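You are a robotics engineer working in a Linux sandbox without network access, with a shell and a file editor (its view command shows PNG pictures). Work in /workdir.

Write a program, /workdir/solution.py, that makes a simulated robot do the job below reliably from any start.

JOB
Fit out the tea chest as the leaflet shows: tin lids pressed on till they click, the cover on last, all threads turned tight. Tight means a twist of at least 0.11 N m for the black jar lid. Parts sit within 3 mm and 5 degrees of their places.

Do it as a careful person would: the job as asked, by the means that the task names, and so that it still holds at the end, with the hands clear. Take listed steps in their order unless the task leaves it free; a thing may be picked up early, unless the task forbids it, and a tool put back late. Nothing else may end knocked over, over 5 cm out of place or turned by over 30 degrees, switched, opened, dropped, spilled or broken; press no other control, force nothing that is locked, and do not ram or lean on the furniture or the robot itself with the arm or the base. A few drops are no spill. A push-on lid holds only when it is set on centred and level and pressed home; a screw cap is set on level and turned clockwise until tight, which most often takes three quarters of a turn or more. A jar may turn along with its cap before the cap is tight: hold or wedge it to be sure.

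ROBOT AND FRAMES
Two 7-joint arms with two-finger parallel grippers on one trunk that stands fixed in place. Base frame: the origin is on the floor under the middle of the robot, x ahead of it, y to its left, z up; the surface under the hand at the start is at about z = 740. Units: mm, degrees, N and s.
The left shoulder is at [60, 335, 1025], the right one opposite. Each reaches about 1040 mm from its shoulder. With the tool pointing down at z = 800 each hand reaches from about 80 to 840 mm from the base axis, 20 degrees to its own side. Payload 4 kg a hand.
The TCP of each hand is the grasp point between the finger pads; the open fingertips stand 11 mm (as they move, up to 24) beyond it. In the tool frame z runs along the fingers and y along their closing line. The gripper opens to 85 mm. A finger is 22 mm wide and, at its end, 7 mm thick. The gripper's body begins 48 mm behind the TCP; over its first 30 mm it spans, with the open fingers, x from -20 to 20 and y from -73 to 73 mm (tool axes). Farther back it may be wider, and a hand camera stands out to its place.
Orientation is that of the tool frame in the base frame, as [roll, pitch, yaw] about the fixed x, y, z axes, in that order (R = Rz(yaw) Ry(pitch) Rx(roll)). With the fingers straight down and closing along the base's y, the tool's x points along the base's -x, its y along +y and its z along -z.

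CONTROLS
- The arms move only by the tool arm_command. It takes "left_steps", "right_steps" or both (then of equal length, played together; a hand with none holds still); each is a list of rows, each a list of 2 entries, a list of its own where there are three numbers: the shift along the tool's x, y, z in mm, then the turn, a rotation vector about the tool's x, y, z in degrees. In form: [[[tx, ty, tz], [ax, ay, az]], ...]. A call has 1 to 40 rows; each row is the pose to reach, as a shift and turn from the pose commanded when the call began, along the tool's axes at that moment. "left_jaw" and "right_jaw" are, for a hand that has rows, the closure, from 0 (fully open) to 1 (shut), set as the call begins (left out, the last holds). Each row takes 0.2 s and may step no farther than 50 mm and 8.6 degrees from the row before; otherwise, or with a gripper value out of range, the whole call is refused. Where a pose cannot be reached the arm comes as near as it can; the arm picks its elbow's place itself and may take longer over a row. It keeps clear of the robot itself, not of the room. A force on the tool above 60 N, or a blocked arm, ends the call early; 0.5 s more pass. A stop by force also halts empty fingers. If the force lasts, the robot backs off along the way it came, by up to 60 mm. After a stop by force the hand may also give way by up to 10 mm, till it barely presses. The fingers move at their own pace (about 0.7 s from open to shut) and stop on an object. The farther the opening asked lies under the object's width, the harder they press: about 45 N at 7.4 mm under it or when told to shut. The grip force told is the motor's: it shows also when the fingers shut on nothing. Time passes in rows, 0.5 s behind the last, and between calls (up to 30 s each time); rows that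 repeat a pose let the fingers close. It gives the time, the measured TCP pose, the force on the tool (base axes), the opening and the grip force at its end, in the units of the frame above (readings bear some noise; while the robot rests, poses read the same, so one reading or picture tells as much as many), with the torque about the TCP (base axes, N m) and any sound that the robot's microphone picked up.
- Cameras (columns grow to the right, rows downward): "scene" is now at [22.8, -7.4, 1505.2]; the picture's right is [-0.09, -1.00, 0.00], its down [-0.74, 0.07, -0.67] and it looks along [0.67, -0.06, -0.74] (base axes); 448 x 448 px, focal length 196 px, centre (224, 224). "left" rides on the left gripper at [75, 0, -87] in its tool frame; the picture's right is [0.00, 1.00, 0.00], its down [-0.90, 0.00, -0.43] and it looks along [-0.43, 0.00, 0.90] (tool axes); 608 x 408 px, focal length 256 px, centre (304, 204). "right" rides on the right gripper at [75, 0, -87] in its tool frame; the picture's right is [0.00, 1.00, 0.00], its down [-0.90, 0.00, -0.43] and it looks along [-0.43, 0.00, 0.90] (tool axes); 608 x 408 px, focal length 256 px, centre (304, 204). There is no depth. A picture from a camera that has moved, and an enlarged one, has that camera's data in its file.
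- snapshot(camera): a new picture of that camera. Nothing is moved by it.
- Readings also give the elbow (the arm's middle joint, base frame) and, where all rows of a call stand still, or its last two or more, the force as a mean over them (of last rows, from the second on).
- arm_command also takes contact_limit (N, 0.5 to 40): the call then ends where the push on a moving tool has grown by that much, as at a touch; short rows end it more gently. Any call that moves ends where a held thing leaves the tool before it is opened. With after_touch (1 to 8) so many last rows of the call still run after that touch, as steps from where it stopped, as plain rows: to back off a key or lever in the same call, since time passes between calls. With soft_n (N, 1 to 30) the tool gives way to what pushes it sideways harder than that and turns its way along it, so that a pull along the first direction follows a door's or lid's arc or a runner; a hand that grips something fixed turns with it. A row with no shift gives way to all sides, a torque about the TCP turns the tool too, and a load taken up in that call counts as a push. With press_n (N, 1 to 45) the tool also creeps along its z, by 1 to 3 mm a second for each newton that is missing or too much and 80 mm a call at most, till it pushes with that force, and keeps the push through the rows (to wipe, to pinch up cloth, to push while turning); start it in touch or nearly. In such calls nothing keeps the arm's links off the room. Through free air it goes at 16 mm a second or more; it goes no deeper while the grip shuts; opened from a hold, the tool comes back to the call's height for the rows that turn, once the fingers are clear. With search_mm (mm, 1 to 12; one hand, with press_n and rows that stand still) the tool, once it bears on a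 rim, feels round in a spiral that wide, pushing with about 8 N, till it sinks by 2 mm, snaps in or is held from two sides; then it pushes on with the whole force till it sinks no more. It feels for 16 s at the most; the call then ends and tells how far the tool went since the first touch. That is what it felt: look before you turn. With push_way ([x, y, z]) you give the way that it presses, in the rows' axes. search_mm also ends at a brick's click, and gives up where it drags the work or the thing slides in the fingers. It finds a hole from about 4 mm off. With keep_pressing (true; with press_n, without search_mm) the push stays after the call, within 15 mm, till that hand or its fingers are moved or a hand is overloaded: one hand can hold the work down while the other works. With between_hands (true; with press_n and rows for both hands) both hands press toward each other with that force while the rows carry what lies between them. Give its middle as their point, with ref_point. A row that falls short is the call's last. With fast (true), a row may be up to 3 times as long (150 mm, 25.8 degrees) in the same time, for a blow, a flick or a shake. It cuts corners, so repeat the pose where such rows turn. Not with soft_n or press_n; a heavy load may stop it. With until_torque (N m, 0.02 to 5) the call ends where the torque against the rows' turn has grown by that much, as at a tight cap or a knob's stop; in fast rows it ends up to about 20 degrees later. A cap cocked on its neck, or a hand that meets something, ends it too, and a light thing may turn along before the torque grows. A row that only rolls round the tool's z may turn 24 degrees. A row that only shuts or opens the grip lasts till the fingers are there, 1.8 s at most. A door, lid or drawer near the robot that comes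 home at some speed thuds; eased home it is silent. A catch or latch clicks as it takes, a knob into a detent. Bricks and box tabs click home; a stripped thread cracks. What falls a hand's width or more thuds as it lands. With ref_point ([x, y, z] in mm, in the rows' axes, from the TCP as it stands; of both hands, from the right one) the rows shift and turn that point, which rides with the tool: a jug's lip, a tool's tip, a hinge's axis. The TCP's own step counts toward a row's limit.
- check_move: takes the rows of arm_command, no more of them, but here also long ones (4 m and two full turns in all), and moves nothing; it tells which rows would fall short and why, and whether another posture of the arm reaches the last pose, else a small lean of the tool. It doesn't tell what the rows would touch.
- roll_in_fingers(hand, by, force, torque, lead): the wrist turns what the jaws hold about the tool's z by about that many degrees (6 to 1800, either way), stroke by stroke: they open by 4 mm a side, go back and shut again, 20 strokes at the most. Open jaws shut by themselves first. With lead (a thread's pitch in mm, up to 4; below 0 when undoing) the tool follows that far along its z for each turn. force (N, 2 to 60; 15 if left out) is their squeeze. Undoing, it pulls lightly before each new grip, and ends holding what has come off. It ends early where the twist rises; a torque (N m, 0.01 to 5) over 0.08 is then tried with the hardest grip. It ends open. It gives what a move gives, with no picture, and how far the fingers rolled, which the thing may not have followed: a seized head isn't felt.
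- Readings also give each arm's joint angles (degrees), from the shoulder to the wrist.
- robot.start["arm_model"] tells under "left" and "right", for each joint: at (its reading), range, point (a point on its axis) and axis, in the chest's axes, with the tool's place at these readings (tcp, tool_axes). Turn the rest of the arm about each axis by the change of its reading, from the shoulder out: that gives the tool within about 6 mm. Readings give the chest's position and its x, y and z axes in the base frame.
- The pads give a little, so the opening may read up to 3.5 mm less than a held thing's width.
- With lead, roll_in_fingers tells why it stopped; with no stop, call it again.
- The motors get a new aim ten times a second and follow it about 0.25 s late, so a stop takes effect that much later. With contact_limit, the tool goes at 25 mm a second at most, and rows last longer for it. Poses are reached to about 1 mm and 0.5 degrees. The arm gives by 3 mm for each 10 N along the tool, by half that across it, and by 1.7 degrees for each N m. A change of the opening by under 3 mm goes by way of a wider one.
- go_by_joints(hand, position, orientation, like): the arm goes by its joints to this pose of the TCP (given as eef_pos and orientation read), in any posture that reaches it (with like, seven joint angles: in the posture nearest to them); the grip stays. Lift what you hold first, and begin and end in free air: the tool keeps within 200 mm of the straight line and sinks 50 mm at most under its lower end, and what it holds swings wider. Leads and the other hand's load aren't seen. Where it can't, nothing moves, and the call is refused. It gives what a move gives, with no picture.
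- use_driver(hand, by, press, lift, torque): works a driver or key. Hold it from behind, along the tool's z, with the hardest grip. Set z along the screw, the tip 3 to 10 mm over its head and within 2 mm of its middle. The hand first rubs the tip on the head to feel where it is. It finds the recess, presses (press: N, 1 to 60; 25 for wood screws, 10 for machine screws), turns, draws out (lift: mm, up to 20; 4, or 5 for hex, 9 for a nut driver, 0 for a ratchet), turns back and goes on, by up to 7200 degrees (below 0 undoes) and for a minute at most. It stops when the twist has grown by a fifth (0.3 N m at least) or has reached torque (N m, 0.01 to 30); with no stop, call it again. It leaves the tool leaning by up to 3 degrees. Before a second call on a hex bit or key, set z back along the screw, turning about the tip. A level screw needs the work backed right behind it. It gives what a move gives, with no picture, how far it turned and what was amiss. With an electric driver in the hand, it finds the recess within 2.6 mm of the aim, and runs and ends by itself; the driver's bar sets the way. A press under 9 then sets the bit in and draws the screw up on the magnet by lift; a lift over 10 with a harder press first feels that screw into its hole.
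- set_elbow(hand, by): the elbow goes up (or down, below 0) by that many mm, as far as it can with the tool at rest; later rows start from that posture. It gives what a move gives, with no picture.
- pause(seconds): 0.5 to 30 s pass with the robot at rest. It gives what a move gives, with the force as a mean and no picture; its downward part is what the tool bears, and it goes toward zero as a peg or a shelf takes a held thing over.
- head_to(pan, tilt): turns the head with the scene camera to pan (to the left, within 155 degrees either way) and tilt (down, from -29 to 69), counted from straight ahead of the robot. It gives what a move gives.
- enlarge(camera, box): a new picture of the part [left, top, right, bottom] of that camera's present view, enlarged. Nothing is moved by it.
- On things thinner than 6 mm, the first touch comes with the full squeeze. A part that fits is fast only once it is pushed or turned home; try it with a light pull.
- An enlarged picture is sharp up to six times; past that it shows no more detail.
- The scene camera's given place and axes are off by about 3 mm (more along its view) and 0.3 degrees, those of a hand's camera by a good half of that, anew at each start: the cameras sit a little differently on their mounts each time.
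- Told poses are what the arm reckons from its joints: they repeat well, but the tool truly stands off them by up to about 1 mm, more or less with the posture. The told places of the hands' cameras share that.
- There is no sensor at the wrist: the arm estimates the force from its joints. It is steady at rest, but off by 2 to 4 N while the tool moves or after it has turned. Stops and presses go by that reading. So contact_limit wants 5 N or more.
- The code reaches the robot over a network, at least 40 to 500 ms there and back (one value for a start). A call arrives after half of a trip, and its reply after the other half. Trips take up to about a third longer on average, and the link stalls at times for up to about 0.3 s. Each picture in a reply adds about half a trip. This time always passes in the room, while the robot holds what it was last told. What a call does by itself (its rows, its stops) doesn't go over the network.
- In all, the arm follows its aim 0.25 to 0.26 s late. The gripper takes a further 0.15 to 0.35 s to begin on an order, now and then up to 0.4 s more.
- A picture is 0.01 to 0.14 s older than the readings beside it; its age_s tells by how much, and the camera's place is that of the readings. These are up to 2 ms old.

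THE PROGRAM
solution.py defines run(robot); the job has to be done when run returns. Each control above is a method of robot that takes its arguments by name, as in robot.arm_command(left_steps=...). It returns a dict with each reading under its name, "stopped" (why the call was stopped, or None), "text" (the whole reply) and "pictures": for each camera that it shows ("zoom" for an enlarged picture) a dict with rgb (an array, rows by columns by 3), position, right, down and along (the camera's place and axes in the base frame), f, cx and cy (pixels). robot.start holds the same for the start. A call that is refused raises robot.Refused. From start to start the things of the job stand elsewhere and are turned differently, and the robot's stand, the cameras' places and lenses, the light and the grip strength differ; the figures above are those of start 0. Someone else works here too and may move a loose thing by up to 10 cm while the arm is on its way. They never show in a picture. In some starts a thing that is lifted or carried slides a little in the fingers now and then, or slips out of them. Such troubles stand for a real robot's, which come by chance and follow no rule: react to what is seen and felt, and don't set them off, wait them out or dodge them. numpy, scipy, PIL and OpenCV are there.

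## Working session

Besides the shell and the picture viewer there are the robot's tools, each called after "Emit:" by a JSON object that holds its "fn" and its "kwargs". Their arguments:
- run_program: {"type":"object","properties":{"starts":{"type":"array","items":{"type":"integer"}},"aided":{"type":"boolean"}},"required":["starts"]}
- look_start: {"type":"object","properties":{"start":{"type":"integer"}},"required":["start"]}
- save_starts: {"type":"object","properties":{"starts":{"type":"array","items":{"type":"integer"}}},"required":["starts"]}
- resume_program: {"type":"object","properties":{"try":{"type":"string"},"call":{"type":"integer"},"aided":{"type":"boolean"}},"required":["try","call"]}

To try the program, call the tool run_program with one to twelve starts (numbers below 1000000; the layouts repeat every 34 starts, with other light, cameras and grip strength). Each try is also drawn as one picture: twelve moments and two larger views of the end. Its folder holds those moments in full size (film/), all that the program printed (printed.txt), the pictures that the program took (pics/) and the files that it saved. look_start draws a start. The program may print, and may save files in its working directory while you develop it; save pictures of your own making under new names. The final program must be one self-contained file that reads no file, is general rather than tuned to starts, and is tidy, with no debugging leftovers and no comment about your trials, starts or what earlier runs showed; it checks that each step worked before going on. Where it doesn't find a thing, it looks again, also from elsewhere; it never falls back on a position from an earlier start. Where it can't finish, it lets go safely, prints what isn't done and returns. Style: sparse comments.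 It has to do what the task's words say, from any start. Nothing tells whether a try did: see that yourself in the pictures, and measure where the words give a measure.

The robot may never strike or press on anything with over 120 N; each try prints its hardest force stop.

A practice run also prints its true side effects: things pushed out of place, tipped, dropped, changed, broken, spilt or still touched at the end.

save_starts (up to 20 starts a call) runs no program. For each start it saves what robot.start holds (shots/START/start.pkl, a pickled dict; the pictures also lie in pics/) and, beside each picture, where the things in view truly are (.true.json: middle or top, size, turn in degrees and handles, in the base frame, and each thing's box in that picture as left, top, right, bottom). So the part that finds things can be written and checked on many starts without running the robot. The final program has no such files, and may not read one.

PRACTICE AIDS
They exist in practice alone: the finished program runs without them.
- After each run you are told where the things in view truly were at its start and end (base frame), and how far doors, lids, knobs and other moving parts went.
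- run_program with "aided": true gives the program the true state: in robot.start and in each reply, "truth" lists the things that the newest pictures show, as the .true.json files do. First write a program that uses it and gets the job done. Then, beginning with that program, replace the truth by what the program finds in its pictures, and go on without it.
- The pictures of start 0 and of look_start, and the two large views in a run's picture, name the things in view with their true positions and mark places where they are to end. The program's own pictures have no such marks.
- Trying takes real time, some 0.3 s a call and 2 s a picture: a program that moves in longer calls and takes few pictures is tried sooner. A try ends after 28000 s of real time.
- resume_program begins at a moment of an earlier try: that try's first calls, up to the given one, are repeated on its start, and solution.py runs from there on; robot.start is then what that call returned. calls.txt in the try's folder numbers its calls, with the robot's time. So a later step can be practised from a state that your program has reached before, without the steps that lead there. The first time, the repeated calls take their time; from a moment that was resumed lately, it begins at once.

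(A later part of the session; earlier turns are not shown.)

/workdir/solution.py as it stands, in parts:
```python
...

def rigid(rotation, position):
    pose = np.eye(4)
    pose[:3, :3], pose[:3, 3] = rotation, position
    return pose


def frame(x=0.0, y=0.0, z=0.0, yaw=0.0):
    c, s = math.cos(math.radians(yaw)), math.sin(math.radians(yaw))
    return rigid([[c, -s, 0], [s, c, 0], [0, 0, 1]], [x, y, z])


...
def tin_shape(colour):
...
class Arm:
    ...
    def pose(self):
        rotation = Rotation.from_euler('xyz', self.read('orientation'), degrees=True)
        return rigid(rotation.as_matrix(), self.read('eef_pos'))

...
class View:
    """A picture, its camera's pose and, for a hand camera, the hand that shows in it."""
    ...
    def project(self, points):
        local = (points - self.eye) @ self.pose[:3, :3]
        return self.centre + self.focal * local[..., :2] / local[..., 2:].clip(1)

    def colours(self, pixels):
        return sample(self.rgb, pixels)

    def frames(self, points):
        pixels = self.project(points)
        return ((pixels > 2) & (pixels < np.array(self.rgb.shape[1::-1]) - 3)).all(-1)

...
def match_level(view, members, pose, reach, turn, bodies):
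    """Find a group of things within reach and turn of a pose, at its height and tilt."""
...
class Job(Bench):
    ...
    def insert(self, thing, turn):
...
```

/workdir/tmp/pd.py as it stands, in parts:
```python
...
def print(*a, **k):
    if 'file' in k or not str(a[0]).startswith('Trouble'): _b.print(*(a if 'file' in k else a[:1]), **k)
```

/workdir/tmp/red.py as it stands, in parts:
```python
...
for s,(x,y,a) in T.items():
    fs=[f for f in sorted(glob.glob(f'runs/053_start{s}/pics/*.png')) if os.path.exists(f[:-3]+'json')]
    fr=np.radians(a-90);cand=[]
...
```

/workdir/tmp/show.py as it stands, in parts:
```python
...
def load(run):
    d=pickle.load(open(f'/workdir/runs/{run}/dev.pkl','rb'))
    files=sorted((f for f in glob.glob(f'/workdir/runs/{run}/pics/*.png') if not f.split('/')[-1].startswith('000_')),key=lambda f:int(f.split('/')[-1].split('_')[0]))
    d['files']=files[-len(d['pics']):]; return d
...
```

View /workdir/tmp/red.png

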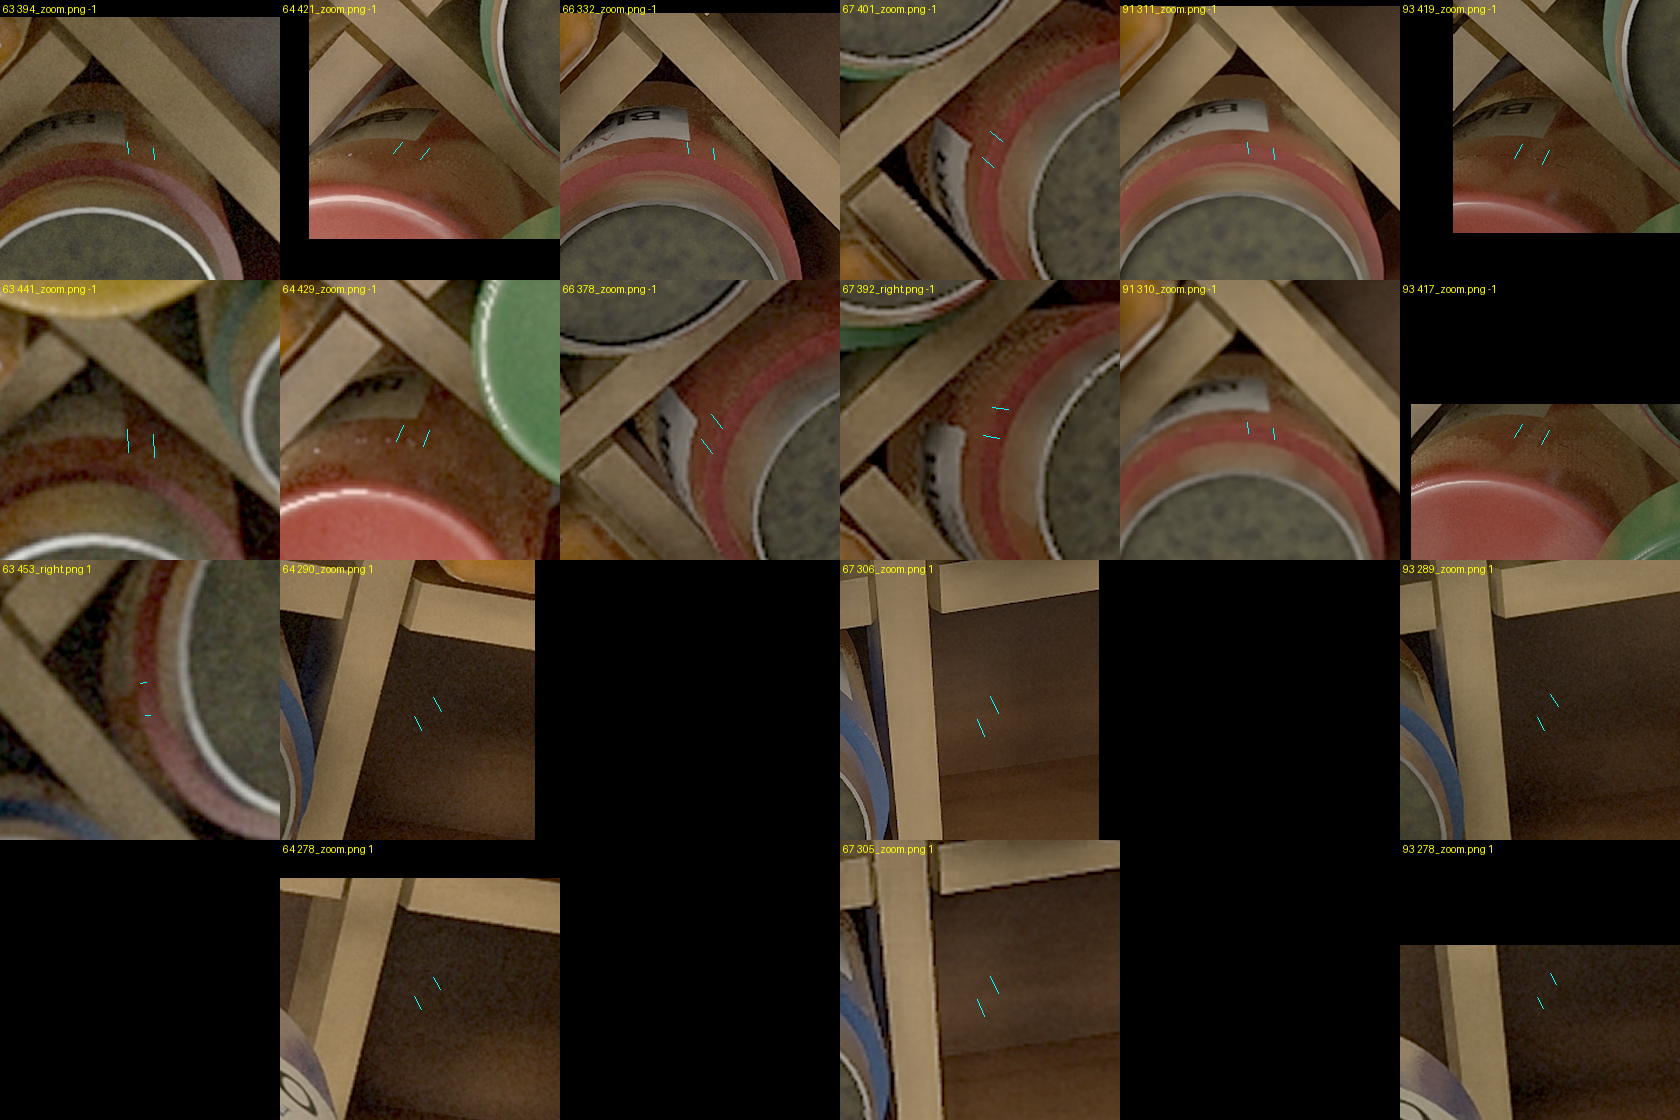

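```bash
cd /workdir && cat > tmp/red2.py <<'E'
import sys;sys.path.insert(0,'.')
from PIL import Image, ImageDraw
import glob,os,json,numpy as np
import solution as S
from dataclasses import replace
T={63:(554,-11,86),64:(538,125,175),66:(633,8,-85),67:(699,76,-87),91:(647,-5,-92),93:(589,1,-171),
   61:(457,-37,73),62:(544,24,-4),65:(476,-19,175),89:(497,162,37),90:(463,31,155),92:(529,-30,68)}
sh=replace(S.tin_shape('red'),hull=())
for s,(x,y,a) in T.items():
    fs=[f for f in sorted(glob.glob(f'runs/053_start{s}/pics/*.png')) if os.path.exists(f[:-3]+'json')]
    res=[]
    for f in fs[int(len(fs)*.6):]:
        c=json.load(open(f[:-3]+'json'))
        if c['position'][2]>1400:continue
        c['rgb']=np.array(Image.open(f).convert('RGB'));v=S.View(c)
        e=np.radians(a-148);n=np.array([np.cos(e),np.sin(e),0]);q=np.array([x,y,789])+25*n;w=v.eye-q;d=np.linalg.norm(w)
        if d>300 or n@w/d<.15 or not v.frames(q[None])[0]:continue
        m=S.match_level(v,[(S.frame(),sh)],S.frame(x,y,750),5,0,[])
        if m.share<.6:continue
        an=np.arange(-20,20.1,.25);E=e+np.radians(an)
        P=np.array([m.pose[:3,3]+np.c_[25*np.cos(E),25*np.sin(E),E*0+z] for z in(35,36.5,38)])
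        col=v.colours(v.project(P)).mean(0);g=(col[:,1]+col[:,2])/(col[:,0]+4);g=S.ndimage.gaussian_filter1d(g,4,order=1,mode='nearest')
        if g.max()>.025:res.append(float(an[g.argmax()]))
    print(s,'label edge offset (deg):',res)
E
python3 tmp/red2.py; cmp solution.py runs/053_start93/solution.py && echo "solution.py is the tested build"
```

```text
63 label edge offset (deg): [-0.25, 0.75, 0.75, 0.5]
64 label edge offset (deg): [-3.25, -0.25, 0.5, -2.25]
66 label edge offset (deg): [0.0, 0.25, 3.25, 1.75, 3.0, 3.0]
67 label edge offset (deg): [4.75, 3.25, -18.75]
91 label edge offset (deg): [-0.25, 0.5, 1.5, 2.0, 3.0]
93 label edge offset (deg): [1.5, 1.5, 1.0]
61 label edge offset (deg): [0.75, 0.5, -0.25, 1.0, 0.0]
62 label edge offset (deg): []
65 label edge offset (deg): [1.25]
89 label edge offset (deg): []
90 label edge offset (deg): [0.75, 1.25, 0.75]
92 label edge offset (deg): [1.75, 2.25, 0.75]
solution.py is the tested build
```

```bash
cd /workdir && sed -e 's/^for s,(x,y,a) in T.items():/out=[]\nfor s,(x,y,a) in [(67,T[67]),(67,(700,14,-87)),(67,(695,138,-86))]:/' -e "s/if g.max()>.025:res.append(float(an\[g.argmax()\]))/if g.max()>.025:\n            res.append((os.path.basename(f),float(an[g.argmax()]),round(float(n@w\/d),2),round(float(m.share),2)))\n            im=Image.fromarray(c['rgb']).point(lambda v:int(255*(v\/255)**.6));D=ImageDraw.Draw(im)\n            for k in (60,100):D.line([tuple(u) for u in v.project(P[0,k]+np.array([[0,0,-6],[0,0,12]]))],fill='cyan')\n            D.line([tuple(u) for u in v.project(S.apply(m.pose,S.circle(20.1,61)))],fill='lime');D.text((3,3),str(res[-1]),fill='yellow');out.append(np.array(im))/" tmp/red2.py > tmp/red3.py; echo "Image.fromarray(np.hstack(out[:3])).save('tmp/red67.png')" >> tmp/red3.py; python3 tmp/red3.py
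```

```text
67 label edge offset (deg): [('392_right.png', 4.75, 0.36, 1.0), ('401_zoom.png', 3.25, 0.35, 1.0), ('463_zoom.png', -18.75, 0.16, 0.68)]
67 label edge offset (deg): [('305_zoom.png', -13.25, 0.2, 1.0), ('306_zoom.png', -12.75, 0.2, 1.0)]
67 label edge offset (deg): []
```

View /workdir/tmp/red67.png

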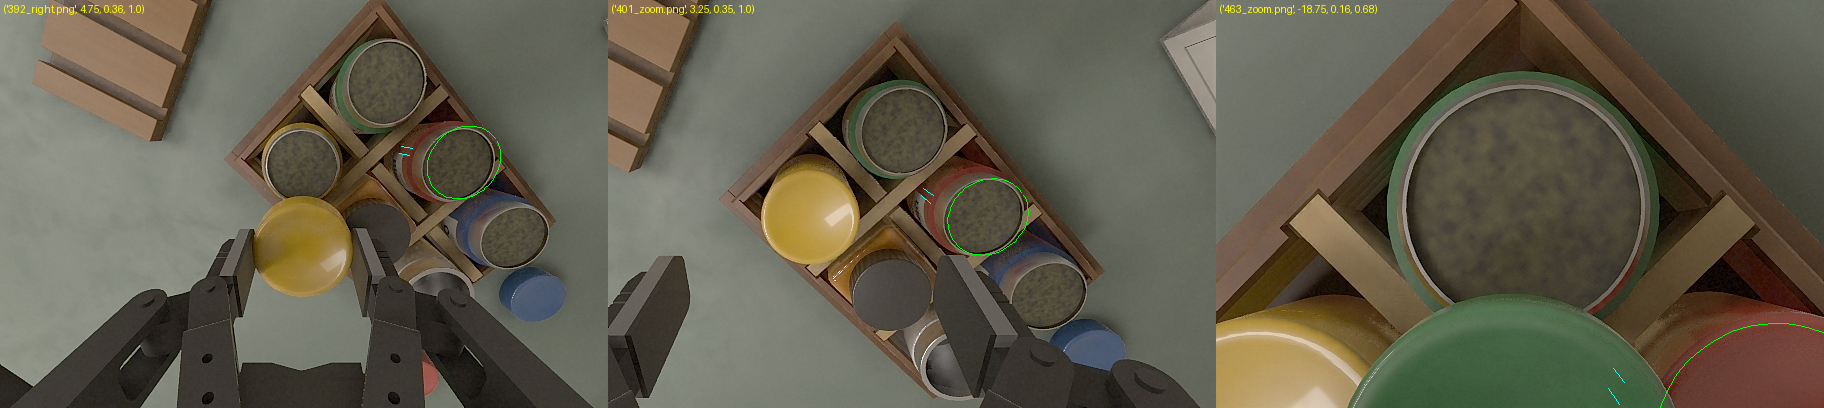

